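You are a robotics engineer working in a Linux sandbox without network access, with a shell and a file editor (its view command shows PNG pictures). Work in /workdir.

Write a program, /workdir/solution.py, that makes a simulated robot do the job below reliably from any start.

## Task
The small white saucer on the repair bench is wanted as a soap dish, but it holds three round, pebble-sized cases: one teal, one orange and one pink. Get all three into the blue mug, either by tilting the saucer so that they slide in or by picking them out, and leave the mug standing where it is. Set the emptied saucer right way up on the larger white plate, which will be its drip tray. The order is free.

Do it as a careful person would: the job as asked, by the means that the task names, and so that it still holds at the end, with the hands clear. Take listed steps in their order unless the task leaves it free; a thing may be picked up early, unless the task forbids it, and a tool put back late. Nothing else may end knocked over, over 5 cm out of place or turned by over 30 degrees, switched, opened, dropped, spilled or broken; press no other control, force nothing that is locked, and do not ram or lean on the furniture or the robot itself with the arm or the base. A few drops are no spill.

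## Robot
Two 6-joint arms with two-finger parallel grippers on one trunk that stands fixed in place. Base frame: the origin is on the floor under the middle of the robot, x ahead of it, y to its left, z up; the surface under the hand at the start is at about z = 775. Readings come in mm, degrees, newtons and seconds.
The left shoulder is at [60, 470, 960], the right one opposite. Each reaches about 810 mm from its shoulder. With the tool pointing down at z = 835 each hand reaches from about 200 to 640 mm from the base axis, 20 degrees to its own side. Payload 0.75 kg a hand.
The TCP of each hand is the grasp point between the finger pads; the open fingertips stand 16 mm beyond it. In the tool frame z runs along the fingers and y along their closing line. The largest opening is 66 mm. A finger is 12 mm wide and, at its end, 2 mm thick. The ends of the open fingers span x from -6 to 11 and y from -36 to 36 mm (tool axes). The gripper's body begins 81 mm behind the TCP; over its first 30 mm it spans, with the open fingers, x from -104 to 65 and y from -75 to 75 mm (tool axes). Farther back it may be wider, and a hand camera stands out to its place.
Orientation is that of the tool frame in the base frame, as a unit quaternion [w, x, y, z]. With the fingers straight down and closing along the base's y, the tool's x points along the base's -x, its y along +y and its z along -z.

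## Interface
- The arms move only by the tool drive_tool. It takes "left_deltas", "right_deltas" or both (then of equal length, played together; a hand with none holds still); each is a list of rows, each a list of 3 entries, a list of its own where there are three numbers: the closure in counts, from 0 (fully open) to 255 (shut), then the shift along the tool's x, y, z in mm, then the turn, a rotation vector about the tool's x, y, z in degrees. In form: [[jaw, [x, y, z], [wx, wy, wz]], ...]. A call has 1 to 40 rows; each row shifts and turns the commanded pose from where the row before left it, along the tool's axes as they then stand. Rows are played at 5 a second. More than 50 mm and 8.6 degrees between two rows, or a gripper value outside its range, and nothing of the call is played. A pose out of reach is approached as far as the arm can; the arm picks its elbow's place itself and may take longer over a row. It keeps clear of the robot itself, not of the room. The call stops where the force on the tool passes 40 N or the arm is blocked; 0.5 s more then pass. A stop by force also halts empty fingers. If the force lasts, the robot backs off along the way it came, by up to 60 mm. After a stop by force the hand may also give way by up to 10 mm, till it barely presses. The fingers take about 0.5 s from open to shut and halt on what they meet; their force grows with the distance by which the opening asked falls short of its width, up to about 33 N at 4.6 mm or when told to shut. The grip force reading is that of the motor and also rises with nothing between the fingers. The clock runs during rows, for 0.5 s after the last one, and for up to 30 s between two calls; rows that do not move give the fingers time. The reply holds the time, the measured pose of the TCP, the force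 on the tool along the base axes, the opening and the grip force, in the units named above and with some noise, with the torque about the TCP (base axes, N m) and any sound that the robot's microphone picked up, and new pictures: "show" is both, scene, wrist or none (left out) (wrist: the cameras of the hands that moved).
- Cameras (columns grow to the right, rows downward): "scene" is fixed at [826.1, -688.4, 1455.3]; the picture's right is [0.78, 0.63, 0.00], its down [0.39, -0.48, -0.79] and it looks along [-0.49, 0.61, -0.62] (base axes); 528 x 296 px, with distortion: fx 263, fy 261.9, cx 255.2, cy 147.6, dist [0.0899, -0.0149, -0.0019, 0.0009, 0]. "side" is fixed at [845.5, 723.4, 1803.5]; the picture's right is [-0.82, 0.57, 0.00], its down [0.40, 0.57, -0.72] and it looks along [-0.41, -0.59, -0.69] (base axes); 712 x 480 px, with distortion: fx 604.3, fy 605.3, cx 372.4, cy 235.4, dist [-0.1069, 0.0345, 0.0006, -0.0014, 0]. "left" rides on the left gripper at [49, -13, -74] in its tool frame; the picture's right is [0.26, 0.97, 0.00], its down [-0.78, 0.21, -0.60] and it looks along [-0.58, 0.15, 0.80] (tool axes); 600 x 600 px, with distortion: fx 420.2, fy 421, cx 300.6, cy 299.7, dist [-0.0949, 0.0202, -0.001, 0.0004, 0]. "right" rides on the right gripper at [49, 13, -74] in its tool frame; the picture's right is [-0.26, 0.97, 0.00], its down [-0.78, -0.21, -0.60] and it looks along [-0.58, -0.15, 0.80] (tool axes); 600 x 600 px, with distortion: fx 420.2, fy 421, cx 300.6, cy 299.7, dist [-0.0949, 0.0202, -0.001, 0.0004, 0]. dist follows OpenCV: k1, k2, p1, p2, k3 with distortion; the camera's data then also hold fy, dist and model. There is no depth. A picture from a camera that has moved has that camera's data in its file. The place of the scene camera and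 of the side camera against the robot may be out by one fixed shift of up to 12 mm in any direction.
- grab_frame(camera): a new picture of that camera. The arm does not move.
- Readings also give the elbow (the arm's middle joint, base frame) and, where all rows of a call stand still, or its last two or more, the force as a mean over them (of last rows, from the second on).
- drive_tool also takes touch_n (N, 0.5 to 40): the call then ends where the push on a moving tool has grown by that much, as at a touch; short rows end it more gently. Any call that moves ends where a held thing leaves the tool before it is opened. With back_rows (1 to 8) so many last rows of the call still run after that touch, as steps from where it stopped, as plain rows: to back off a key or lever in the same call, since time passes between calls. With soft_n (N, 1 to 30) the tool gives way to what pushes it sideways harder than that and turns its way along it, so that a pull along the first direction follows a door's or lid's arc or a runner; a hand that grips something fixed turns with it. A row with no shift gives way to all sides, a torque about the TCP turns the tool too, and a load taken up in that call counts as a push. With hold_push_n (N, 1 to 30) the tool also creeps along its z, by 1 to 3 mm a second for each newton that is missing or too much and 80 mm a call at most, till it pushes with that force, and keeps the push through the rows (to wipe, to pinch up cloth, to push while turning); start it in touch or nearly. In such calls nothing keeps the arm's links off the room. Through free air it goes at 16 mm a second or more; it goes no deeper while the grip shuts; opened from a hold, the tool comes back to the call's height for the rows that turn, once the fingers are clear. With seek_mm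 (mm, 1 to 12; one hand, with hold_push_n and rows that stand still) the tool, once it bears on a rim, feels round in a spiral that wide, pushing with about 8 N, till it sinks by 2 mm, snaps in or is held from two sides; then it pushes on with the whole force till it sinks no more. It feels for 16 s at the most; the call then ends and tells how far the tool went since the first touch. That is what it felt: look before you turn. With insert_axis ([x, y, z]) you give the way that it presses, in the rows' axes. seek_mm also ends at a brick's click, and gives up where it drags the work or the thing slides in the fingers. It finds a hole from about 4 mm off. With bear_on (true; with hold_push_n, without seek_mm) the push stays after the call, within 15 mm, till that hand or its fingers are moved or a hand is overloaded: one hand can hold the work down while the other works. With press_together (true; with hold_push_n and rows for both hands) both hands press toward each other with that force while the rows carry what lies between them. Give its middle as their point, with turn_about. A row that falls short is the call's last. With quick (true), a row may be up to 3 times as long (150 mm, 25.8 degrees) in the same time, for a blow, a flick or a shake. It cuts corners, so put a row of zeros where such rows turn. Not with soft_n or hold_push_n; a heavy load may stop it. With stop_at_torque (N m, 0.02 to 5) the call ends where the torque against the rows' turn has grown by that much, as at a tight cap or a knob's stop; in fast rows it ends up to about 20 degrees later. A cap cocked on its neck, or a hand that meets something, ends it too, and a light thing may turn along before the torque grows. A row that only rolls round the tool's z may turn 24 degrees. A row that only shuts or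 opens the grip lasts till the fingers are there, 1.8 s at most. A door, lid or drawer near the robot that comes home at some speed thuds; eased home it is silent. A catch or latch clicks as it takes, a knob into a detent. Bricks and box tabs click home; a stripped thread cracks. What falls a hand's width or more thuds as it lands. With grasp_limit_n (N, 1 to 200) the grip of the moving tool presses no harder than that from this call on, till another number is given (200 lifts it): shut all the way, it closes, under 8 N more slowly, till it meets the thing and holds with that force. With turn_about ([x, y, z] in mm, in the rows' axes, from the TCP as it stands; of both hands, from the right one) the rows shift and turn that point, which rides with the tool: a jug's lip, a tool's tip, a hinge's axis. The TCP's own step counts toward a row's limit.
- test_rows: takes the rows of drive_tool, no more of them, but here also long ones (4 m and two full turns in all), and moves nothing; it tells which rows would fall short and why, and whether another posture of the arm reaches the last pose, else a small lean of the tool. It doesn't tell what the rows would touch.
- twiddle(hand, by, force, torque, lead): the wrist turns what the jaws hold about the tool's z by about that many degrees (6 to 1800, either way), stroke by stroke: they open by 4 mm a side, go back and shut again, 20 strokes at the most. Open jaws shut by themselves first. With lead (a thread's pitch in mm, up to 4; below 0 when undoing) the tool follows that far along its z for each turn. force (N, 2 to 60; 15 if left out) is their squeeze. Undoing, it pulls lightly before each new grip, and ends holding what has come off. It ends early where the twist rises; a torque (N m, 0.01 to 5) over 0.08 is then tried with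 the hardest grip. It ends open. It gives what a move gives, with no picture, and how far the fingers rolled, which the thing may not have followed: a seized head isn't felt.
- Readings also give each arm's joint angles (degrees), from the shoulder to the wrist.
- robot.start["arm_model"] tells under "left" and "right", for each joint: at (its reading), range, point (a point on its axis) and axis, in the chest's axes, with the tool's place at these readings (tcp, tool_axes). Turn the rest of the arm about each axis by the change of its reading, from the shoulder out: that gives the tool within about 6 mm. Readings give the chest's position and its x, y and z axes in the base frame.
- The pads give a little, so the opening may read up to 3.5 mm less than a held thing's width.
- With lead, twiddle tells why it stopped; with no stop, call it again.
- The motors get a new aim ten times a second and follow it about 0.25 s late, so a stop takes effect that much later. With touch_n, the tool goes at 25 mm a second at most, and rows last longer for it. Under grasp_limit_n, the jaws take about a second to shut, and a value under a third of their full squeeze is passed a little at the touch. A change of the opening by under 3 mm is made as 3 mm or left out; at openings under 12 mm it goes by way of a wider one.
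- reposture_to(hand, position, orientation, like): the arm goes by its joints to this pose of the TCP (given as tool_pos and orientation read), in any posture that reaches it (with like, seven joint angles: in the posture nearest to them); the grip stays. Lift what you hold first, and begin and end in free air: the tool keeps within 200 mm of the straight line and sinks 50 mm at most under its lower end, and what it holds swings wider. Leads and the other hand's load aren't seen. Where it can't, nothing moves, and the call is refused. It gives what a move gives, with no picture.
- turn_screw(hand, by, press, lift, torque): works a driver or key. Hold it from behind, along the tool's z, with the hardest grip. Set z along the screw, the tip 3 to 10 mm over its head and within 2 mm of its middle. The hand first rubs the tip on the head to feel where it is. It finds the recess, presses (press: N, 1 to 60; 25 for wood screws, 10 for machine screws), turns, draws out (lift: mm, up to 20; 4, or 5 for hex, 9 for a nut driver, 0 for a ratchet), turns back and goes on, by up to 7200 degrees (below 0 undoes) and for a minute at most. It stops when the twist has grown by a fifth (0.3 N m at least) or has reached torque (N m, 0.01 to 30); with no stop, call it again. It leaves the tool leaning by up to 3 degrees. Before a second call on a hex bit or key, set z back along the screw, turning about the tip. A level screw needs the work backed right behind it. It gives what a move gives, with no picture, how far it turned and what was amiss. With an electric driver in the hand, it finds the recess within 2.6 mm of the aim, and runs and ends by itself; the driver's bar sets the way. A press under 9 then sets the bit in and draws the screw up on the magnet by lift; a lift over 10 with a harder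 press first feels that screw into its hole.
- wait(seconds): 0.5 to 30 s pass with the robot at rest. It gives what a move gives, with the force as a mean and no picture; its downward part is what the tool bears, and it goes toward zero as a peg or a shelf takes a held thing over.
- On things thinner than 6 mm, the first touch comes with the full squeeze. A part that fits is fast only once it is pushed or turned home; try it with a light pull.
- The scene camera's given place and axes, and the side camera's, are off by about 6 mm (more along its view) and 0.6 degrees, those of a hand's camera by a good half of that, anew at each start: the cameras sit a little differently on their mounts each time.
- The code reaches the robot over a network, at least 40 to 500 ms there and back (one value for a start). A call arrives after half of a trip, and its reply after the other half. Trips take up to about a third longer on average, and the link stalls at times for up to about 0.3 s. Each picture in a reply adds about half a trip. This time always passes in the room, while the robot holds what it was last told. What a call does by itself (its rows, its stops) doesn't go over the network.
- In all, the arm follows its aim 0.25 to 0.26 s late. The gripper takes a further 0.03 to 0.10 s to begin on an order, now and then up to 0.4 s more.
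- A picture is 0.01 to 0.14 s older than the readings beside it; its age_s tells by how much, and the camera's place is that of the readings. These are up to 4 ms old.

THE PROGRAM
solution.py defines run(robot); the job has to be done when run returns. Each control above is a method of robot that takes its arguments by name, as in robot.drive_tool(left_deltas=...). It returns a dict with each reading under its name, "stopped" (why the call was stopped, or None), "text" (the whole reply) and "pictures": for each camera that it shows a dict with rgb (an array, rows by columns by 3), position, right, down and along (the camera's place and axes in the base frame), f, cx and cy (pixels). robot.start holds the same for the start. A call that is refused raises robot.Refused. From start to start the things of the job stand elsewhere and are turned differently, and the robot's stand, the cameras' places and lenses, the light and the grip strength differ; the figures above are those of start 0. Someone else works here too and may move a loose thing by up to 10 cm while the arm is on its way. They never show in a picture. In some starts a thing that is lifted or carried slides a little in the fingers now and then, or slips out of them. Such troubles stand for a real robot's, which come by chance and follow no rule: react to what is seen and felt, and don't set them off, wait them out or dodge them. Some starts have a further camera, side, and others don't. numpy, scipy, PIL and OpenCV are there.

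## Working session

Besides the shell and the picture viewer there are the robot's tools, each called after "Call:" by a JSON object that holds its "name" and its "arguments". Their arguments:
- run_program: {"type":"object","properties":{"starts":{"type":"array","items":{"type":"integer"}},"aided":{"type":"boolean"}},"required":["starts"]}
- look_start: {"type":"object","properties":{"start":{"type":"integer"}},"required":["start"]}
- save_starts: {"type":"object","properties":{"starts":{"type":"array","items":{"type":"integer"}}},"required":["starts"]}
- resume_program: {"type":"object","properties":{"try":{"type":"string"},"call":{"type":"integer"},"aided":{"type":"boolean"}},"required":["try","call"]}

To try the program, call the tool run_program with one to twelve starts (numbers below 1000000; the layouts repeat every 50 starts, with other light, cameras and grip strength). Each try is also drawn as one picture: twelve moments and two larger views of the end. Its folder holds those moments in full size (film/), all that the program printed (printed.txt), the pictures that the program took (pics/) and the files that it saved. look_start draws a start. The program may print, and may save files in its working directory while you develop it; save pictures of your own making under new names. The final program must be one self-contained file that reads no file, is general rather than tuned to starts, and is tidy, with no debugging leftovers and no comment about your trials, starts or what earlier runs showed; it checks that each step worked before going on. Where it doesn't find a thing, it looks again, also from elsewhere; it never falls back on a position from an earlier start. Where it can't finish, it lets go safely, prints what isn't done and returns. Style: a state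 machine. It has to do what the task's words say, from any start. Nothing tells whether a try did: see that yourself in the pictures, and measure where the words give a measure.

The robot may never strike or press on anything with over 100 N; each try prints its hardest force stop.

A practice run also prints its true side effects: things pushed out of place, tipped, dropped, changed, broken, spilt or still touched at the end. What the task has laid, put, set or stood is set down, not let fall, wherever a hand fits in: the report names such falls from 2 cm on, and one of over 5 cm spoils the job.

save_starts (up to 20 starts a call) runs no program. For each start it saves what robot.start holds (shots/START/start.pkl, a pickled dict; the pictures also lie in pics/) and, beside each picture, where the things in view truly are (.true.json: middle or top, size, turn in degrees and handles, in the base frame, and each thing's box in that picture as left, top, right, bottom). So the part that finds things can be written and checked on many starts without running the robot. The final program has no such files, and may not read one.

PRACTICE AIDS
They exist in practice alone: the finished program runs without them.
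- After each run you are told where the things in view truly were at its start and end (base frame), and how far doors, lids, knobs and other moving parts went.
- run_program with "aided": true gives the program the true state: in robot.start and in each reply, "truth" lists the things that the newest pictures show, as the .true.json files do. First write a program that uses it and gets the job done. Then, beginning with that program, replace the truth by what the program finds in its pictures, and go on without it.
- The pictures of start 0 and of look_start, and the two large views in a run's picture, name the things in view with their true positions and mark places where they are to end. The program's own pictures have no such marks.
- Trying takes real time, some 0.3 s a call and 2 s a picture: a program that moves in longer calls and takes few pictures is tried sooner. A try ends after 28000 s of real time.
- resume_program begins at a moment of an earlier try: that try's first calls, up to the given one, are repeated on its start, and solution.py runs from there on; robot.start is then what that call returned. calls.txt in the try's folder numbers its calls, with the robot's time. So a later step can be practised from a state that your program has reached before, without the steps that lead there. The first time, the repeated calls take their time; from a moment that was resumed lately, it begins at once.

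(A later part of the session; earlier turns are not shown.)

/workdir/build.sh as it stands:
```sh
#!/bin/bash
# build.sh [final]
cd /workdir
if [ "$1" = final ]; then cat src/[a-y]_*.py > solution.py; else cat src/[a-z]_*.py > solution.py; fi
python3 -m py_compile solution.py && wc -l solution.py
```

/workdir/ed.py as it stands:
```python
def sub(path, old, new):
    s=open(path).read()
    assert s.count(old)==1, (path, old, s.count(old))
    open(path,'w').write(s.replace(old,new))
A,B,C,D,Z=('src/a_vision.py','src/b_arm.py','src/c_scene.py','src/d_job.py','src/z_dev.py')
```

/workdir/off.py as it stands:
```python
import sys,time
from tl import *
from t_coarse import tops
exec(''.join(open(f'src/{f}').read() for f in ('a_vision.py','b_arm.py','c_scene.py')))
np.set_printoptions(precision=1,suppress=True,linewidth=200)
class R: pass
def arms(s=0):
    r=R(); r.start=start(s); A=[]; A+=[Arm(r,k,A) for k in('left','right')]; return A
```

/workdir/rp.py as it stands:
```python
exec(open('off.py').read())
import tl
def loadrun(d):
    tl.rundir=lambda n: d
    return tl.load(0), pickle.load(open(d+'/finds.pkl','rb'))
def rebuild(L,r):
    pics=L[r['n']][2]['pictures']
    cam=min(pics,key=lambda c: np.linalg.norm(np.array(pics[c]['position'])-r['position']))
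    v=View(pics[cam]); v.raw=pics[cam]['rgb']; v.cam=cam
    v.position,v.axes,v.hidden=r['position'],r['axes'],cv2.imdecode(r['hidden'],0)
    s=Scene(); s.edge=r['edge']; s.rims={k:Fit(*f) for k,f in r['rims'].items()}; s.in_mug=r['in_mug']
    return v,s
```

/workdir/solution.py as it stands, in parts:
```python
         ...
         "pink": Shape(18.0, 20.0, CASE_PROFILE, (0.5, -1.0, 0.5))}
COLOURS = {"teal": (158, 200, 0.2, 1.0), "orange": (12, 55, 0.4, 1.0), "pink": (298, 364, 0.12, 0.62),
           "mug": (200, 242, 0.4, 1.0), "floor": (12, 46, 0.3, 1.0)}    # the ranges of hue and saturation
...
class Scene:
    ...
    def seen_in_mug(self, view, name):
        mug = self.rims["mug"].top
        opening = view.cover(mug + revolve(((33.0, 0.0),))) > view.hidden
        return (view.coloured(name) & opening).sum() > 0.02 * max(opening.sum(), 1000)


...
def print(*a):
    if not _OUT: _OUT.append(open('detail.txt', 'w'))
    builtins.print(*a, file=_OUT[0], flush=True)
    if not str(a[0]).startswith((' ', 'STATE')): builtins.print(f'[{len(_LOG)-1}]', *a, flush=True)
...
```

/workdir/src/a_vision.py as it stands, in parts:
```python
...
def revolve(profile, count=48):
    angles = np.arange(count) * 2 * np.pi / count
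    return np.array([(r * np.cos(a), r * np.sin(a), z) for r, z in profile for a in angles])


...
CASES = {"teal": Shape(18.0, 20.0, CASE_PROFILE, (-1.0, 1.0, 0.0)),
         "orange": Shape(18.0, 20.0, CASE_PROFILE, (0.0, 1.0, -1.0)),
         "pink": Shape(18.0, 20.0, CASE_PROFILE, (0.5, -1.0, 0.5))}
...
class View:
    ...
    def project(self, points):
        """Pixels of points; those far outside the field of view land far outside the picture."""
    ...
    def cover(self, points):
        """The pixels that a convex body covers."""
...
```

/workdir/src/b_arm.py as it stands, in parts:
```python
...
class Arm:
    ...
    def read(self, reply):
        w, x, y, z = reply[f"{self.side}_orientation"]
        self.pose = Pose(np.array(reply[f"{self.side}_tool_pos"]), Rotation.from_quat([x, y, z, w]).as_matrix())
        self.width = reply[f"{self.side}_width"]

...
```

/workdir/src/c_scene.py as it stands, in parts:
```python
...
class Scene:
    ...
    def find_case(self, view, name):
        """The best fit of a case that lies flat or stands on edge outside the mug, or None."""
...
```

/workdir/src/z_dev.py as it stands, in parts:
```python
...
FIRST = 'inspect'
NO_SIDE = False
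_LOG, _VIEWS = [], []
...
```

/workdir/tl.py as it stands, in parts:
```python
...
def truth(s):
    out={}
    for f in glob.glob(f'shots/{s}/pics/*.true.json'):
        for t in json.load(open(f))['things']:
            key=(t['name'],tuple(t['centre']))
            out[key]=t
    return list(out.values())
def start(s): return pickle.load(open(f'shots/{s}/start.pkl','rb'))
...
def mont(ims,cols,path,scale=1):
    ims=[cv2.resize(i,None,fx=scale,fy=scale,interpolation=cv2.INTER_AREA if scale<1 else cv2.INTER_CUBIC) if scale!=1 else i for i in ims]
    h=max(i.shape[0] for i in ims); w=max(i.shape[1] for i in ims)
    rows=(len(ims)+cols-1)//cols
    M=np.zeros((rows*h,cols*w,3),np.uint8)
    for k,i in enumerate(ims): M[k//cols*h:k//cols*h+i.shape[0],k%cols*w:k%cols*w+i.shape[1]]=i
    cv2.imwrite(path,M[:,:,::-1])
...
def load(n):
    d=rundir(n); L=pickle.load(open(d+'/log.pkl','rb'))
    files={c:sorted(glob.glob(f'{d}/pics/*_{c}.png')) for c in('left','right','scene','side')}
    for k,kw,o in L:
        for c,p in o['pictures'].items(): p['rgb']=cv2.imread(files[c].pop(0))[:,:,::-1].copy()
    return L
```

View /workdir/v/a.png

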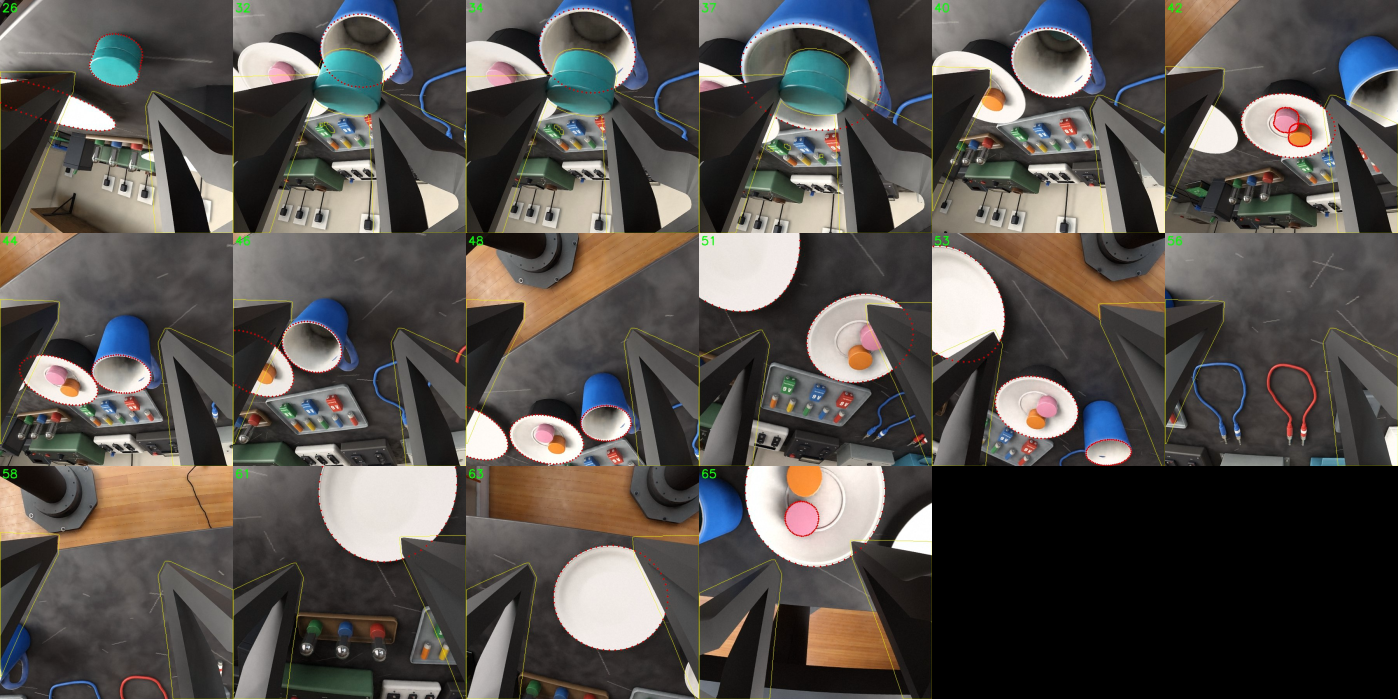

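```bash
cd /workdir && cat > t_inmug.py <<'EOF'
exec(open('rp.py').read())
ims=[]
def cnt(v,s,name,pal,chroma):
    first,last,palest,fullest=COLOURS[name]
    hue,sat,val=np.moveaxis(v.hsv,2,0)
    m=((hue-first)%360<last-first)&(sat>(pal if name=='teal' else palest))&(sat<=fullest)&(sat*val>chroma)
    op=v.cover(s.rims['mug'].top+revolve(((33.,0.),)))>v.hidden
    return (m&op).sum()/max(op.sum(),1000)*100
for d in sorted(glob.glob('runs/016_*')):
    L,F=loadrun(d); done=set()
    for r in F:
        if r['kind']=='mug':
            v,s=rebuild(L,r)
            if r['result'] or (d[-3:],r['n']) in(('115',40),('127',41),('127',43),('127',40),('127',42)) :
                print(d[-3:],r['n'],r['name'],r['result'],sorted(r['in_mug']),'|',' | '.join(' '.join(f'{cnt(v,s,n,p,c):5.1f}' for n in CASES) for p,c in((.2,.05),(.1,.05),(.1,.03),(.2,.03),(.2,.02))))
            if not r['result'] and not done:
                done.add(1); c=v.project(s.rims['mug'].top).astype(int); print('  F',d,r['n'])
                ims.append(v.raw)
mont(ims,2,'v/a.png',1)
EOF
python3 t_inmug.py
```

```text
100 21 pink True [] |   0.0   0.0  14.7 |   0.0   0.0  14.7 |   0.0   0.0  14.8 |   0.0   0.0  14.8 |   0.0   0.0  14.8
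100 58 teal True ['pink'] |  15.8   0.0   4.6 |  15.8   0.0   4.6 |  17.7   0.0   4.9 |  17.7   0.0   4.9 |  17.8   0.0   4.9
100 76 orange True ['pink', 'teal'] |  14.9  12.7   0.2 |  14.9  12.7   0.2 |  17.6  12.7   0.6 |  17.6  12.7   0.6 |  17.8  12.7   0.7
102 24 pink True [] |   0.0   0.0  15.5 |   0.0   0.0  15.5 |   0.0   0.0  16.0 |   0.0   0.0  16.0 |   0.0   0.0  16.2
102 43 orange True ['pink'] |   0.0  17.5   5.2 |   0.0  17.5   5.2 |   0.0  17.7   6.9 |   0.0  17.7   6.9 |   0.0  17.8   6.9
102 71 teal True ['orange', 'pink'] |  18.0   9.6   0.0 |  18.1   9.6   0.0 |  20.7   9.8   0.0 |  20.6   9.8   0.0 |  20.9   9.9   0.0
104 21 pink True [] |   0.0   0.0  15.1 |   0.0   0.0  15.1 |   0.0   0.0  15.5 |   0.0   0.0  15.5 |   0.0   0.0  15.5
104 40 teal True ['pink'] |  16.2   0.0   0.0 |  16.3   0.0   0.0 |  16.8   0.0   0.0 |  16.7   0.0   0.0 |  16.7   0.0   0.0
104 59 orange True ['pink', 'teal'] |  14.4   9.5   0.9 |  14.5   9.5   0.9 |  15.1  10.1   3.1 |  15.0  10.1   3.1 |  15.1  10.3   3.4
106 21 pink True [] |   0.0   0.0  14.5 |   0.0   0.0  14.5 |   0.0   0.0  14.5 |   0.0   0.0  14.5 |   0.0   0.0  14.5
106 59 teal True ['pink'] |   7.9   0.0  10.8 |   8.2   0.0  10.8 |  10.0   0.0  11.4 |   9.4   0.0  11.4 |  10.1   0.0  11.6
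106 77 orange True ['pink', 'teal'] |   8.0  12.1   5.3 |   8.4  12.1   5.3 |   9.6  12.1   5.7 |   9.0  12.1   5.7 |   9.7  12.1   5.7
109 22 pink True [] |   0.0   0.0  14.7 |   0.0   0.0  14.7 |   0.0   0.0  14.8 |   0.0   0.0  14.8 |   0.0   0.0  14.9
109 63 orange True ['pink'] |   0.0  18.2   2.9 |   0.0  18.2   2.9 |   0.0  18.3   2.9 |   0.0  18.3   2.9 |   0.0  18.5   3.1
109 82 teal True ['orange', 'pink'] |  20.4   0.9   0.0 |  20.4   0.9   0.0 |  20.7   1.6   0.0 |  20.7   1.6   0.0 |  20.7   1.8   0.1
110 21 pink True [] |   0.0   0.0  14.7 |   0.0   0.0  14.7 |   0.0   0.0  14.9 |   0.0   0.0  14.9 |   0.0   0.0  14.9
110 59 teal True ['pink'] |   6.2   0.0  10.7 |   6.4   0.0  10.7 |   7.9   0.0  11.6 |   7.6   0.0  11.6 |   7.9   0.1  11.9
110 77 orange True ['pink', 'teal'] |   4.1  15.5   0.0 |   4.3  15.5   0.0 |   4.7  15.7   0.1 |   4.5  15.7   0.1 |   4.9  15.8   0.1
113 21 pink True [] |   0.0   0.0  15.4 |   0.0   0.0  15.4 |   0.0   0.0  15.7 |   0.0   0.0  15.7 |   0.0   0.2  15.7
113 52 teal True ['pink'] |   8.5   0.0  13.6 |   8.5   0.0  13.6 |   9.3   0.0  14.1 |   9.3   0.0  14.1 |   9.5   0.1  14.5
113 71 orange True ['pink', 'teal'] |   7.8  12.9  12.5 |   7.8  12.9  12.5 |   8.6  13.2  13.3 |   8.6  13.2  13.3 |   8.8  13.5  13.9
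115 40 teal False [] |   1.7   0.0   0.0 |   1.7   0.0   0.0 |   1.9   0.0   0.0 |   1.8   0.0   0.0 |   1.8   0.0   0.0
  F runs/016_start115 40
115 99 pink True ['teal'] |   0.0   0.0   7.6 |   0.0   0.0   7.6 |   0.0   0.0   7.6 |   0.0   0.0   7.6 |   0.0   0.0   7.6
115 135 orange True ['pink', 'teal'] |   0.0  18.5   6.8 |   0.0  18.5   6.8 |   0.0  18.9   6.8 |   0.0  18.9   6.8 |   0.0  19.1   6.8
119 20 pink True [] |   0.0   0.0  14.5 |   0.0   0.0  14.5 |   0.0   0.0  14.7 |   0.0   0.0  14.7 |   0.0   0.0  14.8
119 39 orange True ['pink'] |   0.0  11.2  14.9 |   0.0  11.2  14.9 |   0.0  11.3  15.3 |   0.0  11.3  15.3 |   0.0  11.3  15.5
119 58 teal True ['orange', 'pink'] |  16.7  10.8   0.0 |  16.7  10.8   0.0 |  17.2  10.9   0.7 |  17.1  10.9   0.7 |  17.1  10.9   2.1
123 22 pink True [] |   0.0   0.0  15.1 |   0.0   0.0  15.1 |   0.0   0.2  15.2 |   0.0   0.2  15.2 |   0.0   0.5  15.2
123 42 orange True ['pink'] |   0.0  16.6  10.4 |   0.0  16.6  10.4 |   0.0  17.1  10.6 |   0.0  17.1  10.6 |   0.0  17.7  10.6
123 62 teal True ['orange', 'pink'] |   8.8  14.5   1.2 |   9.0  14.5   1.2 |   9.6  14.8   1.4 |   9.4  14.8   1.4 |   9.4  15.2   1.5
127 21 pink True [] |   0.0   0.0  14.4 |   0.0   0.0  14.4 |   0.0   0.0  14.7 |   0.0   0.0  14.7 |   0.0   0.0  14.7
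  F runs/016_start127 46
127 65 teal True ['pink'] |  16.3   0.0   0.0 |  16.3   0.0   0.0 |  18.0   0.0   0.0 |  17.9   0.0   0.0 |  18.2   0.1   0.0
127 84 orange True ['pink', 'teal'] |   0.0  22.0   1.6 |   0.0  22.0   1.6 |   0.0  22.2   4.8 |   0.0  22.2   4.8 |   0.0  22.5   5.7
128 20 pink True [] |   0.0   0.0   9.7 |   0.0   0.0   9.7 |   0.0   0.0  10.7 |   0.0   0.0  10.7 |   0.0   0.0  10.9
128 66 orange True ['pink'] |   0.0  10.7  10.1 |   0.0  10.7  10.1 |   0.0  11.0  10.8 |   0.0  11.0  10.8 |   0.0  11.1  11.0
128 103 teal True ['orange', 'pink'] |   6.3  10.1   9.3 |   6.3  10.1   9.3 |   8.1  10.4  10.0 |   8.1  10.4  10.0 |   9.3  10.5  10.4
```

View /workdir/v/a.png

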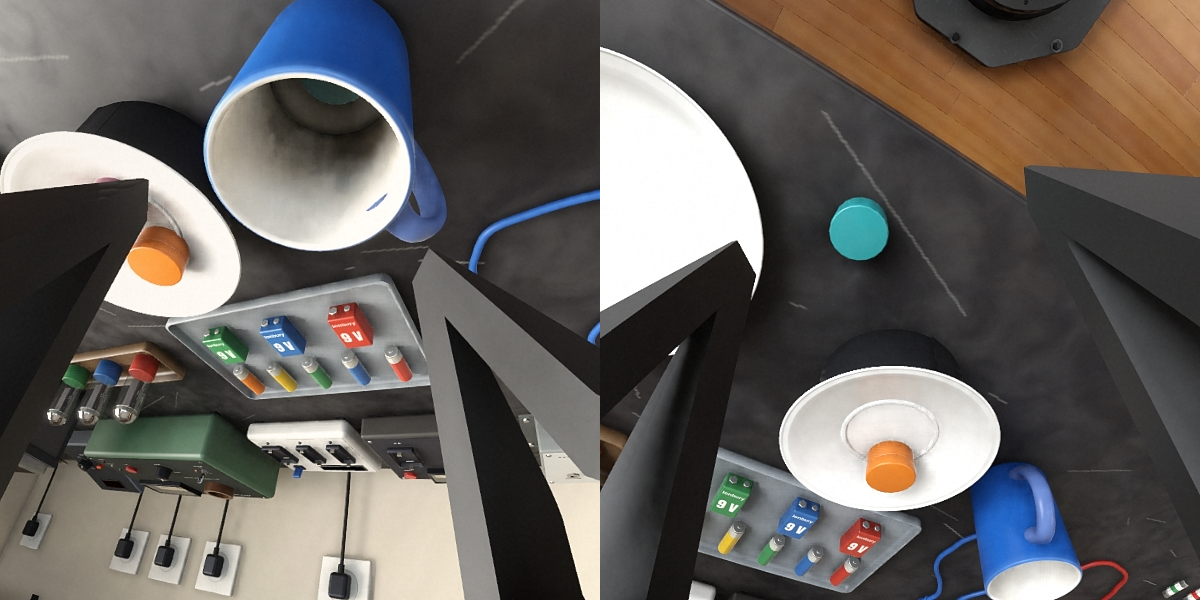

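```bash
cd /workdir && cat > t_case.py <<'EOF'
exec(open('rp.py').read())
for d in sorted(glob.glob(sys.argv[1])):
    L,F=loadrun(d)
    for r in F:
        if r['kind']=='case':
            v,s=rebuild(L,r)
            f=s.find_case(v,r['name']); o=r['result']
            if (f is None)!=(o is None) or (f is not None and np.linalg.norm(f.top-o[0])>1.0):
                print(d[-3:],r['n'],r['name'],'was',o and o[0],'now',f and (f.top,round(f.matched,2)))
            elif f is None: print(d[-3:],r['n'],r['name'],'none')
EOF
python3 - <<'EOF'
from ed import *
sub(A,'"teal": (158, 200, 0.2, 1.0)','"teal": (158, 200, 0.08, 1.0)')
sub(C,'> 0.02 * max(opening.sum(), 1000)','> 0.01 * max(opening.sum(), 2000)')
EOF
time python3 t_case.py 'runs/016_*'
```

```text
106 27 teal was None now (array([479.4,   6.3, 846.8]), 0.69)
106 37 teal was None now (array([479.5,   6.2, 846.8]), 0.69)
109 28 teal was None now (array([477.8,   8.2, 845. ]), 0.63)
109 38 teal was None now (array([477.7,   8.4, 845. ]), 0.65)
113 25 teal was None now (array([477.7,   4.6, 840.7]), 0.8)
113 31 teal was None now (array([477.8,   4.7, 840.7]), 0.84)
115 42 teal none
115 44 teal none
115 46 teal none
115 48 teal none
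115 51 teal none
115 53 teal none
115 56 teal none
115 58 teal none
115 61 teal none
115 63 teal none
127 43 teal none
real	0m44.603s
user	0m44.705s
sys	0m0.399s
```

```bash
cd /workdir && python3 - <<'EOF'
exec(open('off.py').read())
for s in (6,9,13): print([(t['name'],t['centre']) for t in truth(s) if 'teal' in t['name']])
print([ (s,'side' in start(s)['pictures']) for s in range(30) if os.path.exists(f'shots/{s}/start.pkl')])
EOF
sed -i 's/^NO_SIDE = False/NO_SIDE = True/' src/z_dev.py && ./build.sh && grep -n "^NO_SIDE" solution.py
```

```text
[]
[]
[]
[(0, True), (1, True), (2, True), (3, True), (4, True), (5, True), (6, True), (7, True), (8, True), (9, True), (10, True), (11, True), (12, True), (13, True), (14, True), (15, True), (16, True), (17, True), (18, True), (19, True), (20, True), (21, True), (22, True), (23, True), (24, True), (25, True), (26, True), (27, True), (28, True), (29, True)]
1388 solution.py
1290:NO_SIDE = True
```

Call:
{"name": "run_program", "arguments": {"starts": [157,162,164,166,167,168,170,171,172,175,176,179]}}

```text
start 157: the program ran to its end; ended at 196 s after 96 calls; force stops 0; side effects: none; picture: runs/017_start157/film.png
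truly, at the start (base frame, mm): earplug case middle [530.0, -41.0, 836.0], turned -90.0 degrees; mug middle [451.0, 258.0, 822.0], turned 42.0 degrees; earplug case middle [550.0, -8.0, 836.0], turned -90.0 degrees; earplug case middle [510.0, -8.0, 836.0], turned -90.0 degrees; saucer middle [530.0, -20.0, 830.0], turned -90.0 degrees; side plate middle [450.0, -281.0, 785.0], turned 107.0 degrees; duct tape middle [530.0, -20.0, 799.0], turned -90.0 degrees
truly, at the end (base frame, mm): earplug case middle [425.0, 255.0, 812.0], turned -28.0 degrees; mug middle [451.0, 258.0, 822.0], turned 42.0 degrees; earplug case middle [423.0, 248.0, 792.0], turned -51.0 degrees; earplug case middle [452.0, 244.0, 799.0], turned 65.0 degrees; saucer middle [448.0, -283.0, 791.0], turned -108.0 degrees; side plate middle [450.0, -281.0, 785.0], turned 107.0 degrees
truly, parts that move: fuse tester button slides from 0 (shut) to 3 (open) mm: -0 at the start, -0 to -0 on the way, -0 at the end; fume extractor switch turns from 0 (shut) to 36 (open) degrees: -0 at the start, -0 to -0 on the way, -0 at the end
[96] TRAIL sur ins pic dep ins pic dep ins pic dep ins tak set che wit REP | MB 195

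start 162: the program ran to its end; ended at 197 s after 95 calls; force stops 0; side effects: none; picture: runs/017_start162/film.png
truly, at the start (base frame, mm): earplug case middle [530.0, -41.0, 836.0], turned -90.0 degrees; mug middle [464.0, 209.0, 822.0], turned 73.0 degrees; earplug case middle [550.0, -8.0, 836.0], turned -90.0 degrees; earplug case middle [510.0, -8.0, 836.0], turned -90.0 degrees; saucer middle [530.0, -20.0, 830.0], turned -90.0 degrees; side plate middle [486.0, -258.0, 785.0], turned 156.0 degrees; duct tape middle [530.0, -20.0, 799.0], turned -90.0 degrees
truly, at the end (base frame, mm): earplug case middle [463.0, 191.0, 819.0], turned -113.0 degrees; mug middle [464.0, 209.0, 822.0], turned 73.0 degrees; earplug case middle [443.0, 202.0, 817.0], turned -166.0 degrees; earplug case middle [465.0, 189.0, 792.0], turned 83.0 degrees; saucer middle [484.0, -257.0, 791.0], turned -107.0 degrees; side plate middle [486.0, -258.0, 785.0], turned 156.0 degrees
truly, parts that move: fume extractor switch turns from 0 (shut) to 36 (open) degrees: -0 at the start, -0 to -0 on the way, -0 at the end; extractor fan rotor turns from 0 (shut) to 360 (open) degrees: 0 at the start, 0 to 0 on the way, 0 at the end
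[95] TRAIL sur ins pic dep ins pic dep ins pic dep ins tak tak set che wit REP | MB 193

start 164: the program ran to its end; ended at 207 s after 93 calls; force stops 0; side effects: none; picture: runs/017_start164/film.png
truly, at the start (base frame, mm): earplug case middle [480.0, 9.0, 836.0], turned -90.0 degrees; mug middle [429.0, 199.0, 822.0], turned 99.0 degrees; earplug case middle [500.0, 42.0, 836.0], turned -90.0 degrees; earplug case middle [460.0, 42.0, 836.0], turned -90.0 degrees; saucer middle [480.0, 30.0, 830.0], turned -90.0 degrees; side plate middle [404.0, -193.0, 785.0], turned 72.0 degrees; duct tape middle [480.0, 30.0, 799.0], turned -90.0 degrees
truly, at the end (base frame, mm): earplug case middle [420.0, 190.0, 800.0], turned 47.0 degrees; mug middle [429.0, 199.0, 822.0], turned 99.0 degrees; earplug case middle [445.0, 174.0, 812.0], turned -127.0 degrees; earplug case middle [446.0, 173.0, 792.0], turned 72.0 degrees; saucer middle [402.0, -192.0, 791.0], turned -102.0 degrees; side plate middle [404.0, -193.0, 785.0], turned 72.0 degrees; fume extractor switch middle [690.0, -411.0, 908.0], turned to -0.0 degrees (shut 0.0, open 36.0); cartridge fuse middle [596.0, 552.0, 780.0], turned -90.0 degrees
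truly, parts that move: fume extractor switch turns from 0 (shut) to 36 (open) degrees: -0 at the start, -0 to -0 on the way, -0 at the end; extractor fan rotor turns from 0 (shut) to 360 (open) degrees: 0 at the start, 0 to 0 on the way, 0 at the end
[93] TRAIL sur ins pic dep ins pic dep ins pic dep ins tak set che wit REP | MB 185

start 166: the program ran to its end; ended at 214 s after 89 calls; force stops 0; side effects: none; picture: runs/017_start166/film.png
truly, at the start (base frame, mm): earplug case middle [480.0, -41.0, 836.0], turned -90.0 degrees; mug middle [380.0, 211.0, 822.0], turned -169.0 degrees; earplug case middle [500.0, -8.0, 836.0], turned -90.0 degrees; earplug case middle [460.0, -8.0, 836.0], turned -90.0 degrees; saucer middle [480.0, -20.0, 830.0], turned -90.0 degrees; side plate middle [460.0, -271.0, 785.0], turned 77.0 degrees; duct tape middle [480.0, -20.0, 799.0], turned -90.0 degrees; blue lead middle [662.0, 218.0, 779.0]
truly, at the end (base frame, mm): earplug case middle [384.0, 222.0, 812.0], turned -68.0 degrees; mug middle [380.0, 211.0, 822.0], turned -169.0 degrees; earplug case middle [415.0, 209.0, 815.0], turned 0.0 degrees; earplug case middle [387.0, 222.0, 792.0], turned -96.0 degrees; saucer middle [455.0, -265.0, 791.0], turned -109.0 degrees; side plate middle [460.0, -271.0, 785.0], turned 77.0 degrees; fume extractor switch middle [690.0, -461.0, 908.0], turned to -0.0 degrees (shut 0.0, open 36.0); cartridge fuse middle [596.0, 502.0, 780.0], turned -90.0 degrees
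truly, parts that move: fume extractor switch turns from 0 (shut) to 36 (open) degrees: -0 at the start, -0 to -0 on the way, -0 at the end
[89] TRAIL sur ins pic dep ins pic dep ins pic dep ins tak set che wit REP | MB 191

start 167: the program ran to its end; ended at 223 s after 89 calls; force stops 0; side effects: none; picture: runs/017_start167/film.png
truly, at the start (base frame, mm): earplug case middle [480.0, -91.0, 836.0], turned -90.0 degrees; mug middle [433.0, 162.0, 822.0], turned 3.0 degrees; earplug case middle [500.0, -58.0, 836.0], turned -90.0 degrees; earplug case middle [460.0, -58.0, 836.0], turned -90.0 degrees; saucer middle [480.0, -70.0, 830.0], turned -90.0 degrees; side plate middle [406.0, -288.0, 785.0], turned 152.0 degrees; duct tape middle [480.0, -70.0, 799.0], turned -90.0 degrees; valve middle [680.0, -280.0, 820.0], turned -90.0 degrees; valve middle [680.0, -350.0, 820.0], turned -90.0 degrees; valve middle [680.0, -420.0, 820.0], turned -90.0 degrees; fume extractor switch middle [690.0, -511.0, 908.0], turned to -0.0 degrees (shut 0.0, open 36.0); valve tray middle [680.0, -350.0, 783.0], turned -90.0 degrees; nine volt battery middle [662.0, -140.0, 787.0], turned -90.0 degrees; fume extractor middle [700.0, -514.0, 835.0], turned -20.0 degrees; nine volt battery middle [662.0, -70.0, 787.0], turned -90.0 degrees; aa cell middle [737.0, -160.0, 786.0], turned -90.0 degrees
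truly, at the end (base frame, mm): earplug case middle [422.0, 165.0, 832.0], turned -61.0 degrees; mug middle [433.0, 162.0, 822.0], turned 3.0 degrees; earplug case middle [416.0, 160.0, 812.0], turned -41.0 degrees; earplug case middle [409.0, 165.0, 792.0], turned 82.0 degrees; saucer middle [406.0, -287.0, 791.0], turned -108.0 degrees; side plate middle [406.0, -288.0, 785.0], turned 152.0 degrees; cartridge fuse middle [596.0, 452.0, 780.0], turned -90.0 degrees; cartridge fuse middle [596.0, 502.0, 780.0], turned -90.0 degrees; fume extractor switch middle [690.0, -511.0, 908.0], turned to -0.0 degrees (shut 0.0, open 36.0)
truly, parts that move: fume extractor switch turns from 0 (shut) to 36 (open) degrees: -0 at the start, -0 to -0 on the way, -0 at the end
[89] TRAIL sur ins pic dep ins pic dep ins pic dep ins tak set che wit REP | MB 186

start 168: the program ran to its end; ended at 194 s after 92 calls; force stops 0; side effects: none; picture: runs/017_start168/film.png
truly, at the start (base frame, mm): earplug case middle [480.0, 9.0, 836.0], turned -90.0 degrees; mug middle [500.0, 262.0, 822.0], turned 142.0 degrees; earplug case middle [500.0, 42.0, 836.0], turned -90.0 degrees; earplug case middle [460.0, 42.0, 836.0], turned -90.0 degrees; saucer middle [480.0, 30.0, 830.0], turned -90.0 degrees; side plate middle [429.0, -191.0, 785.0], turned -174.0 degrees; duct tape middle [480.0, 30.0, 799.0], turned -90.0 degrees; nine volt battery middle [662.0, 100.0, 787.0], turned -90.0 degrees
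truly, at the end (base frame, mm): earplug case middle [514.0, 267.0, 811.0], turned -23.0 degrees; mug middle [500.0, 262.0, 822.0], turned 142.0 degrees; earplug case middle [515.0, 235.0, 819.0], turned 165.0 degrees; earplug case middle [521.0, 245.0, 792.0], turned 94.0 degrees; saucer middle [429.0, -191.0, 791.0], turned -105.0 degrees; side plate middle [429.0, -191.0, 785.0], turned -174.0 degrees; fume extractor switch middle [690.0, -411.0, 908.0], turned to -0.0 degrees (shut 0.0, open 36.0); cartridge fuse middle [596.0, 552.0, 780.0], turned -90.0 degrees
truly, parts that move: fume extractor switch turns from 0 (shut) to 36 (open) degrees: -0 at the start, -0 to -0 on the way, -0 at the end
[92] TRAIL sur ins pic dep ins pic dep ins pic dep ins tak set che wit REP | MB 194

start 170: the program ran to its end; ended at 187 s after 92 calls; force stops 0; side effects: none; picture: runs/017_start170/film.png
truly, at the start (base frame, mm): earplug case middle [480.0, 9.0, 836.0], turned -90.0 degrees; mug middle [462.0, 184.0, 822.0], turned 15.0 degrees; earplug case middle [500.0, 42.0, 836.0], turned -90.0 degrees; earplug case middle [460.0, 42.0, 836.0], turned -90.0 degrees; saucer middle [480.0, 30.0, 830.0], turned -90.0 degrees; side plate middle [434.0, -225.0, 785.0], turned -21.0 degrees; duct tape middle [480.0, 30.0, 799.0], turned -90.0 degrees
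truly, at the end (base frame, mm): earplug case middle [459.0, 171.0, 812.0], turned 20.0 degrees; mug middle [462.0, 184.0, 822.0], turned 15.0 degrees; earplug case middle [441.0, 193.0, 819.0], turned -124.0 degrees; earplug case middle [449.0, 178.0, 792.0], turned 73.0 degrees; saucer middle [431.0, -228.0, 791.0], turned -109.0 degrees; side plate middle [434.0, -225.0, 785.0], turned -21.0 degrees; fume extractor switch middle [690.0, -411.0, 908.0], turned to -0.0 degrees (shut 0.0, open 36.0); cartridge fuse middle [596.0, 552.0, 780.0], turned -90.0 degrees
truly, parts that move: fume extractor switch turns from 0 (shut) to 36 (open) degrees: -0 at the start, -0 to -0 on the way, -0 at the end
[92] TRAIL sur ins pic dep ins pic dep ins pic dep ins tak set che wit REP | MB 191

start 171: the program ran to its end; ended at 268 s after 108 calls; force stops 0; side effects: none; picture: runs/017_start171/film.png
truly, at the start (base frame, mm): earplug case middle [480.0, -91.0, 836.0], turned -90.0 degrees; mug middle [481.0, 115.0, 822.0], turned 111.0 degrees; earplug case middle [500.0, -58.0, 836.0], turned -90.0 degrees; earplug case middle [460.0, -58.0, 836.0], turned -90.0 degrees; saucer middle [480.0, -70.0, 830.0], turned -90.0 degrees; side plate middle [456.0, -328.0, 785.0], turned 128.0 degrees; duct tape middle [480.0, -70.0, 799.0], turned -90.0 degrees
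truly, at the end (base frame, mm): earplug case middle [498.0, 86.0, 812.0], turned -71.0 degrees; mug middle [481.0, 115.0, 822.0], turned 111.0 degrees; earplug case middle [479.0, 109.0, 820.0], turned -117.0 degrees; earplug case middle [482.0, 100.0, 792.0], turned -97.0 degrees; saucer middle [458.0, -330.0, 791.0], turned -119.0 degrees; side plate middle [456.0, -328.0, 785.0], turned 128.0 degrees; cartridge fuse middle [596.0, 452.0, 780.0], turned -90.0 degrees; cartridge fuse middle [596.0, 502.0, 780.0], turned -90.0 degrees; fume extractor switch middle [690.0, -511.0, 908.0], turned to -0.0 degrees (shut 0.0, open 36.0)
truly, parts that move: fume extractor switch turns from 0 (shut) to 36 (open) degrees: -0 at the start, -0 to -0 on the way, -0 at the end; extractor fan rotor turns from 0 (shut) to 360 (open) degrees: 0 at the start, 0 to 0 on the way, 0 at the end
[108] TRAIL sur ins pic dep ins pic dep put ins pic dep ins pic dep ins tak set che wit REP | MB 217

start 172: the program ran to its end; ended at 205 s after 99 calls; force stops 0; side effects: none; picture: runs/017_start172/film.png
truly, at the start (base frame, mm): earplug case middle [480.0, -91.0, 836.0], turned -90.0 degrees; mug middle [371.0, 122.0, 822.0], turned 105.0 degrees; earplug case middle [500.0, -58.0, 836.0], turned -90.0 degrees; earplug case middle [460.0, -58.0, 836.0], turned -90.0 degrees; saucer middle [480.0, -70.0, 830.0], turned -90.0 degrees; side plate middle [437.0, -315.0, 785.0], turned -46.0 degrees; duct tape middle [480.0, -70.0, 799.0], turned -90.0 degrees; valve middle [680.0, -280.0, 820.0], turned -90.0 degrees; nine volt battery middle [662.0, -140.0, 787.0], turned -90.0 degrees; valve middle [680.0, -350.0, 820.0], turned -90.0 degrees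; nine volt battery middle [662.0, -70.0, 787.0], turned -90.0 degrees; valve tray middle [680.0, -350.0, 783.0], turned -90.0 degrees
truly, at the end (base frame, mm): earplug case middle [369.0, 93.0, 818.0], turned -62.0 degrees; mug middle [371.0, 122.0, 822.0], turned 105.0 degrees; earplug case middle [372.0, 121.0, 799.0], turned -138.0 degrees; earplug case middle [381.0, 90.0, 792.0], turned -99.0 degrees; saucer middle [433.0, -313.0, 791.0], turned -107.0 degrees; side plate middle [437.0, -315.0, 785.0], turned -46.0 degrees; fume extractor switch middle [690.0, -511.0, 908.0], turned to -0.0 degrees (shut 0.0, open 36.0)
truly, parts that move: fume extractor switch turns from 0 (shut) to 36 (open) degrees: -0 at the start, -0 to -0 on the way, -0 at the end
[99] TRAIL sur ins pic dep ins pic dep ins pic dep ins tak set che wit REP | MB 211

start 175: the program ran to its end; ended at 231 s after 117 calls; force stops 0; side effects: none; picture: runs/017_start175/film.png
truly, at the start (base frame, mm): earplug case middle [480.0, -41.0, 836.0], turned -90.0 degrees; mug middle [385.0, 284.0, 822.0], turned 104.0 degrees; earplug case middle [500.0, -8.0, 836.0], turned -90.0 degrees; earplug case middle [460.0, -8.0, 836.0], turned -90.0 degrees; saucer middle [480.0, -20.0, 830.0], turned -90.0 degrees; side plate middle [425.0, -266.0, 785.0], turned -29.0 degrees; duct tape middle [480.0, -20.0, 799.0], turned -90.0 degrees; nine volt battery middle [662.0, 50.0, 787.0], turned -90.0 degrees; blue lead middle [662.0, 218.0, 779.0]; nine volt battery middle [662.0, -20.0, 787.0], turned -90.0 degrees
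truly, at the end (base frame, mm): earplug case middle [380.0, 277.0, 818.0], turned -68.0 degrees; mug middle [385.0, 284.0, 822.0], turned 105.0 degrees; earplug case middle [403.0, 257.0, 801.0], turned 113.0 degrees; earplug case middle [376.0, 274.0, 792.0], turned -96.0 degrees; saucer middle [414.0, -266.0, 791.0], turned -102.0 degrees; side plate middle [425.0, -266.0, 785.0], turned -29.0 degrees; fume extractor switch middle [690.0, -461.0, 908.0], turned to -0.0 degrees (shut 0.0, open 36.0)
truly, parts that move: fume extractor switch turns from 0 (shut) to 36 (open) degrees: -0 at the start, -0 to -0 on the way, -0 at the end
[27] Setback: the orange case is not where it was
[36] Setback: the orange case is not where it was
[73] Setback: the mug is not where it was
[117] TRAIL sur ins pic dep ins pic REC sur ins pic REC sur ins pic dep ins pic dep REC sur dep ins tak set che wit REP | MB 194

start 176: the program ran to its end; ended at 189 s after 90 calls; force stops 0; side effects: none; picture: runs/017_start176/film.png
truly, at the start (base frame, mm): earplug case middle [480.0, -41.0, 836.0], turned -90.0 degrees; mug middle [388.0, 271.0, 822.0], turned -14.0 degrees; earplug case middle [500.0, -8.0, 836.0], turned -90.0 degrees; earplug case middle [460.0, -8.0, 836.0], turned -90.0 degrees; saucer middle [480.0, -20.0, 830.0], turned -90.0 degrees; side plate middle [428.0, -240.0, 785.0], turned -159.0 degrees; duct tape middle [480.0, -20.0, 799.0], turned -90.0 degrees; valve middle [680.0, -230.0, 820.0], turned -90.0 degrees; nine volt battery middle [662.0, -90.0, 787.0], turned -90.0 degrees
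truly, at the end (base frame, mm): earplug case middle [378.0, 283.0, 832.0], turned -26.0 degrees; mug middle [388.0, 271.0, 822.0], turned -14.0 degrees; earplug case middle [377.0, 278.0, 812.0], turned -30.0 degrees; earplug case middle [370.0, 276.0, 792.0], turned -90.0 degrees; saucer middle [429.0, -243.0, 791.0], turned -110.0 degrees; side plate middle [428.0, -240.0, 785.0], turned -159.0 degrees; fume extractor switch middle [690.0, -461.0, 908.0], turned to -0.0 degrees (shut 0.0, open 36.0); cartridge fuse middle [596.0, 502.0, 780.0], turned -90.0 degrees; cartridge fuse middle [596.0, 552.0, 780.0], turned -90.0 degrees
truly, parts that move: fume extractor switch turns from 0 (shut) to 36 (open) degrees: -0 at the start, -0 to -0 on the way, -0 at the end; fuse tester button slides from 0 (shut) to 3 (open) mm: -0 at the start, -0 to -0 on the way, -0 at the end
[49] Setback: the mug is not where it was
[90] TRAIL sur ins pic dep ins pic dep ins pic dep REC sur dep ins tak set che wit REP | MB 189

start 179: the program ran to its end; ended at 208 s after 101 calls; force stops 0; side effects: none; picture: runs/017_start179/film.png
truly, at the start (base frame, mm): earplug case middle [480.0, 9.0, 836.0], turned -90.0 degrees; mug middle [374.0, 195.0, 822.0], turned 36.0 degrees; earplug case middle [500.0, 42.0, 836.0], turned -90.0 degrees; earplug case middle [460.0, 42.0, 836.0], turned -90.0 degrees; saucer middle [480.0, 30.0, 830.0], turned -90.0 degrees; side plate middle [462.0, -217.0, 785.0], turned 91.0 degrees; duct tape middle [480.0, 30.0, 799.0], turned -90.0 degrees; nine volt battery middle [662.0, 100.0, 787.0], turned -90.0 degrees
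truly, at the end (base frame, mm): earplug case middle [351.0, 202.0, 799.0], turned 21.0 degrees; mug middle [374.0, 195.0, 822.0], turned 36.0 degrees; earplug case middle [349.0, 174.0, 819.0], turned -94.0 degrees; earplug case middle [371.0, 174.0, 792.0], turned 69.0 degrees; saucer middle [467.0, -218.0, 791.0], turned -109.0 degrees; side plate middle [462.0, -217.0, 785.0], turned 91.0 degrees; fume extractor switch middle [690.0, -411.0, 908.0], turned to -0.0 degrees (shut 0.0, open 36.0); cartridge fuse middle [596.0, 552.0, 780.0], turned -90.0 degrees
truly, parts that move: fume extractor switch turns from 0 (shut) to 36 (open) degrees: -0 at the start, -0 to -0 on the way, -0 at the end
[46] Setback: the orange case is not where it was
[101] TRAIL sur ins pic dep ins pic dep ins pic REC sur ins pic dep ins tak set che wit REP | MB 192
```

```bash
cd /workdir && for s in 175 176 179; do echo == $s; grep -n -B7 -A9 "Setback" runs/017_start$s/detail.txt | cut -c1-150; done; python3 - <<'EOF'
import pickle,cv2
from tl import mont
ims=[]
for s,ns in ((175,(25,27,36,71,73)),(176,(45,47,49)),(179,(42,44,46))):
    T=pickle.load(open(f'runs/017_start{s}/tiles.pkl','rb'))
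    print([n for n,j in T])
    ims+=[cv2.imdecode(j,1) for n,j in T if n in ns]
mont(ims,4,'v/a.png',0.58)
EOF
```

```text
== 175
63-      saucer NOT FOUND 0.7s
64-      orange [504.9 -25.4 856.4] tilt [-9.  -1.3] m 0.67 s 0.96 0.4s
65-   [26] t=53.8 l n=7 p [503.6   8.  894.5] q [ 34  58  39  45  73 -83] F [ 5 -3  6] w 48.0 0.0  
66-   [27] t=54.8 l n=2 p [503.5   8.  894. ] q [ 34  58  39  45  73 -83] F [ 5 -2  5] w 48.0 0.0  PIC
67-      plate NOT FOUND 0.4s
68-      saucer NOT FOUND 0.6s
69-      orange [504.9  -9.3 860.8] tilt [-7.1 -1.6] m 0.58 s 0.97 0.4s
70:Setback: the orange case is not where it was
71-STATE recover in mug ['pink']
72-   [28] t=58.1 l n=6 p [508.2  29.7 891.5] q [ 32  57  41  45  75 -84] F [ 28 -18  -3] w 48.0 0.1  
73-   [29] t=59.7 l n=5 p [503.7  32.4 934.7] q [ 32  54  39  44  79 -80] F [ 9 -7 -6] w 48.0 0.0  
74-STATE survey in mug ['pink']
75-      plate [ 416.7 -273.1  795.1] tilt [0.4 0.1] m 1.00 s 1.00 0.3s
76-      saucer [471.2 -28.4 840.1] tilt [-0.2 -0.2] m 1.00 s 1.00 0.3s
77-      mug [379.8 254.5 870.1] tilt [ 2.3 -0.7] m 1.00 s 1.00 0.2s
78-STATE inspect in mug ['pink']
79-   [31] t=63.9 l n=13 p [335.2  77.2 954.2] q [55 20 84 -1 68  5] F [ 12 -17   2] w 66.0 0.1  
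--
90-      saucer NOT FOUND 0.4s
91-      orange [504.7 -25.9 856.8] tilt [-8.5 -1.8] m 0.63 s 0.95 0.2s
92-   [35] t=73.1 l n=7 p [501.7   5.9 890.6] q [ 34  58  38  45  73 -82] F [-21  16   1] w 48.0 0.0  
93-   [36] t=74.1 l n=2 p [501.8   5.8 890.7] q [ 34  58  38  45  73 -82] F [-20  15   2] w 48.0 0.0  PIC
94-      plate NOT FOUND 0.3s
95-      saucer NOT FOUND 0.4s
96-      orange [505.2  -8.8 861.6] tilt [-6.4 -0.9] m 0.61 s 0.98 0.2s
97:Setback: the orange case is not where it was
98-STATE recover in mug ['pink']
99-   [37] t=77.0 l n=6 p [507.9  28.8 891.3] q [ 32  57  41  45  75 -83] F [ 28 -18  -3] w 48.0 0.1  
100-   [38] t=78.7 l n=5 p [503.9  32.1 933.3] q [ 32  54  39  44  79 -79] F [ 8 -6 -6] w 48.0 0.1  
101-STATE survey in mug ['pink']
102-      plate [ 416.7 -273.1  795.1] tilt [0.4 0.1] m 1.00 s 1.00 0.2s
103-      saucer [471.1 -28.4 840.1] tilt [-0.3 -0.3] m 1.00 s 1.00 0.4s
104-      mug [379.8 254.4 870.1] tilt [ 2.2 -0.7] m 1.00 s 1.00 0.2s
105-STATE inspect in mug ['pink']
106-   [40] t=82.7 l n=13 p [333.6  76.7 954. ] q [56 20 84 -1 68  5] F [ 12 -14   1] w 66.0 0.0  
--
174-   [70] t=138.6 l n=18 p [383.  256.7 972.3] q [33  8 97  0 76  0] F [ 14 -10   0] w 34.2 32.3  
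175-   [71] t=139.5 l n=2 p [382.8 256.9 972.3] q [33  8 97  0 76  0] F [13 -9 -1] w 34.2 31.3  PIC
176-      mug [379.2 264.8 886.4] tilt [0.6 1.2] m 0.74 s 0.48 0.4s
177-      -> [379.9 264.3 886.4] skew [ 5.9 -2.4] mount [ 47.9 -12.2 -73.2]
178-   [72] t=141.4 l n=4 p [380.6 258.7 939.6] q [ 33   8 103   0  68   0] F [ 2 -2  6] w 34.2 32.3  
179-   [73] t=142.3 l n=2 p [380.6 258.4 938.7] q [ 33   8 103   0  68   0] F [-1  1  5] w 34.2 31.6  PIC
180-      mug NOT FOUND 0.3s
181:Setback: the mug is not where it was
182-STATE recover in mug ['orange', 'pink']
183-STATE survey in mug ['orange', 'pink']
184-      plate [ 416.7 -273.1  795.1] tilt [0.4 0.1] m 1.00 s 1.00 0.3s
185-      saucer [469.7 -28.3 840.1] tilt [-0.1  0.6] m 1.00 s 1.00 0.5s
186-      mug [380.  253.9 870.1] tilt [ 1.3 -1.3] m 1.00 s 1.00 0.3s
187-STATE deposit in mug ['orange', 'pink']
188-   [75] t=145.6 l n=5 p [379.8 250.7 963.7] q [34  8 98  0 74  0] F [-5  3 -6] w 34.2 31.7  
189-   [76] t=146.6 l n=2 p [380.  250.6 964. ] q [34  8 98  0 74  0] F [-5  4 -5] w 34.2 32.1  PIC
190-      mug [379.7 263.2 881.3] tilt [ 2.  -1.3] m 0.93 s 0.51 0.0s
== 176
114-      left over [-2.6  0.8 -0.4]
115-   [46] t=92.2 l n=5 p [483.  -44.6 857.1] q [ 49  53  50   8  48 -16] F [-6  7  4] w 33.8 33.4  
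116-   [47] t=93.8 l n=5 p [481.5 -42.3 877.7] q [ 49  52  45   8  55 -15] F [-4  8 -7] w 33.8 33.0  
117-STATE deposit in mug ['orange', 'pink']
118-   [48] t=98.1 l n=18 p [375.2 270.  971.5] q [ 32   5 101   1  75   0] F [12 -9 -1] w 33.8 32.8  
119-   [49] t=99.1 l n=2 p [375.1 270.2 971.5] q [ 32   5 101   1  75   0] F [12 -8 -2] w 33.8 33.1  PIC
120-      mug NOT FOUND 0.3s
121:Setback: the mug is not where it was
122-STATE recover in mug ['orange', 'pink']
123-STATE survey in mug ['orange', 'pink']
124-      plate [ 409.4 -251.1  795.3] tilt [-0.  -0.4] m 0.97 s 1.00 0.3s
125-      saucer [463.9 -28.1 840.1] tilt [-0.8  0.9] m 1.00 s 1.00 0.5s
126-      mug [357.8 270.7 870.3] tilt [-0.2  0.9] m 0.88 s 1.00 0.3s
127-STATE deposit in mug ['orange', 'pink']
128-   [51] t=102.2 l n=4 p [360.6 270.1 960.7] q [ 33   4 104   1  73   0] F [14 -8  0] w 33.8 33.2  
129-   [52] t=103.3 l n=2 p [360.4 270.2 960.7] q [ 33   4 105   1  72   0] F [14 -9  0] w 33.8 33.0  PIC
130-      mug [365.5 270.5 883.3] tilt [ 1.5 -3.5] m 0.81 s 0.38 0.3s
== 179
109-      -> [474.3  28.7 841.2] skew [2.7 0.5] mount [ 51.6 -13.  -80.7]
110-      orange [495.5  41.8 845. ] tilt [-0.1 -1.7] m 1.00 s 1.00 0.1s
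111-   [45] t=91.3 l n=6 p [482.6  35.8 886.8] q [ 51  50  47 -17  72  60] F [ 0 -1  4] w 47.7 0.0  
112-   [46] t=92.3 l n=2 p [482.7  36.  886.4] q [ 51  50  47 -17  72  60] F [-1  0  4] w 47.7 0.0  PIC
113-      saucer [476.2  29.8 841.5] tilt [-0.6  0.6] m 1.00 s 0.41 0.1s
114-      -> [476.6  30.2 841.4] skew [3.3 0.6] mount [ 51.6 -13.  -80.7]
115-      orange [477.   21.7 844.1] tilt [ 0.6 -1.5] m 0.99 s 1.00 0.1s
116:Setback: the orange case is not where it was
117-STATE recover in mug ['pink', 'teal']
118-   [47] t=94.5 l n=6 p [472.2  40.7 892.5] q [ 52  49  47 -17  76  60] F [ 1  1 -8] w 47.7 0.0  
119-   [48] t=96.1 l n=5 p [473.6  39.8 947.5] q [ 52  48  38 -17  84  57] F [-7  9 -8] w 47.7 0.0  
120-STATE survey in mug ['pink', 'teal']
121-      plate [ 466.8 -225.3  795.1] tilt [-0.5  0. ] m 1.00 s 1.00 0.2s
122-      saucer [484.3  22.7 840.1] tilt [-0.2 -0.7] m 0.98 s 1.00 0.5s
123-      mug NOT FOUND 0.3s
124-   [50] t=101.4 l n=17 p [ 307.6  404.1 1077.4] q [ 14 -19 107   0  93   0] F [11 -4  4] w 47.7 0.0  
125-      mug [360.2 175.  870.1] tilt [-0.3  1.3] m 0.98 s 1.00 0.3s
[1, 4, 6, 8, 13, 15, 18, 21, 23, 25, 27, 30, 32, 34, 36, 39, 41, 43, 45, 50, 52, 55, 58, 60, 62, 64, 71, 73, 74, 76, 78, 81, 84, 86, 90, 91, 92, 94, 96, 101, 103, 104, 106, 109, 116]
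[1, 4, 6, 8, 13, 15, 17, 20, 22, 24, 26, 31, 33, 35, 38, 40, 42, 44, 49, 50, 52, 54, 56, 59, 61, 65, 66, 67, 69, 71, 75, 77, 78, 80, 82, 89]
[1, 4, 6, 8, 13, 15, 18, 21, 23, 25, 27, 33, 35, 37, 40, 42, 44, 46, 49, 51, 53, 55, 57, 62, 64, 67, 70, 72, 76, 77, 78, 80, 82, 86, 88, 89, 91, 93, 100]
```

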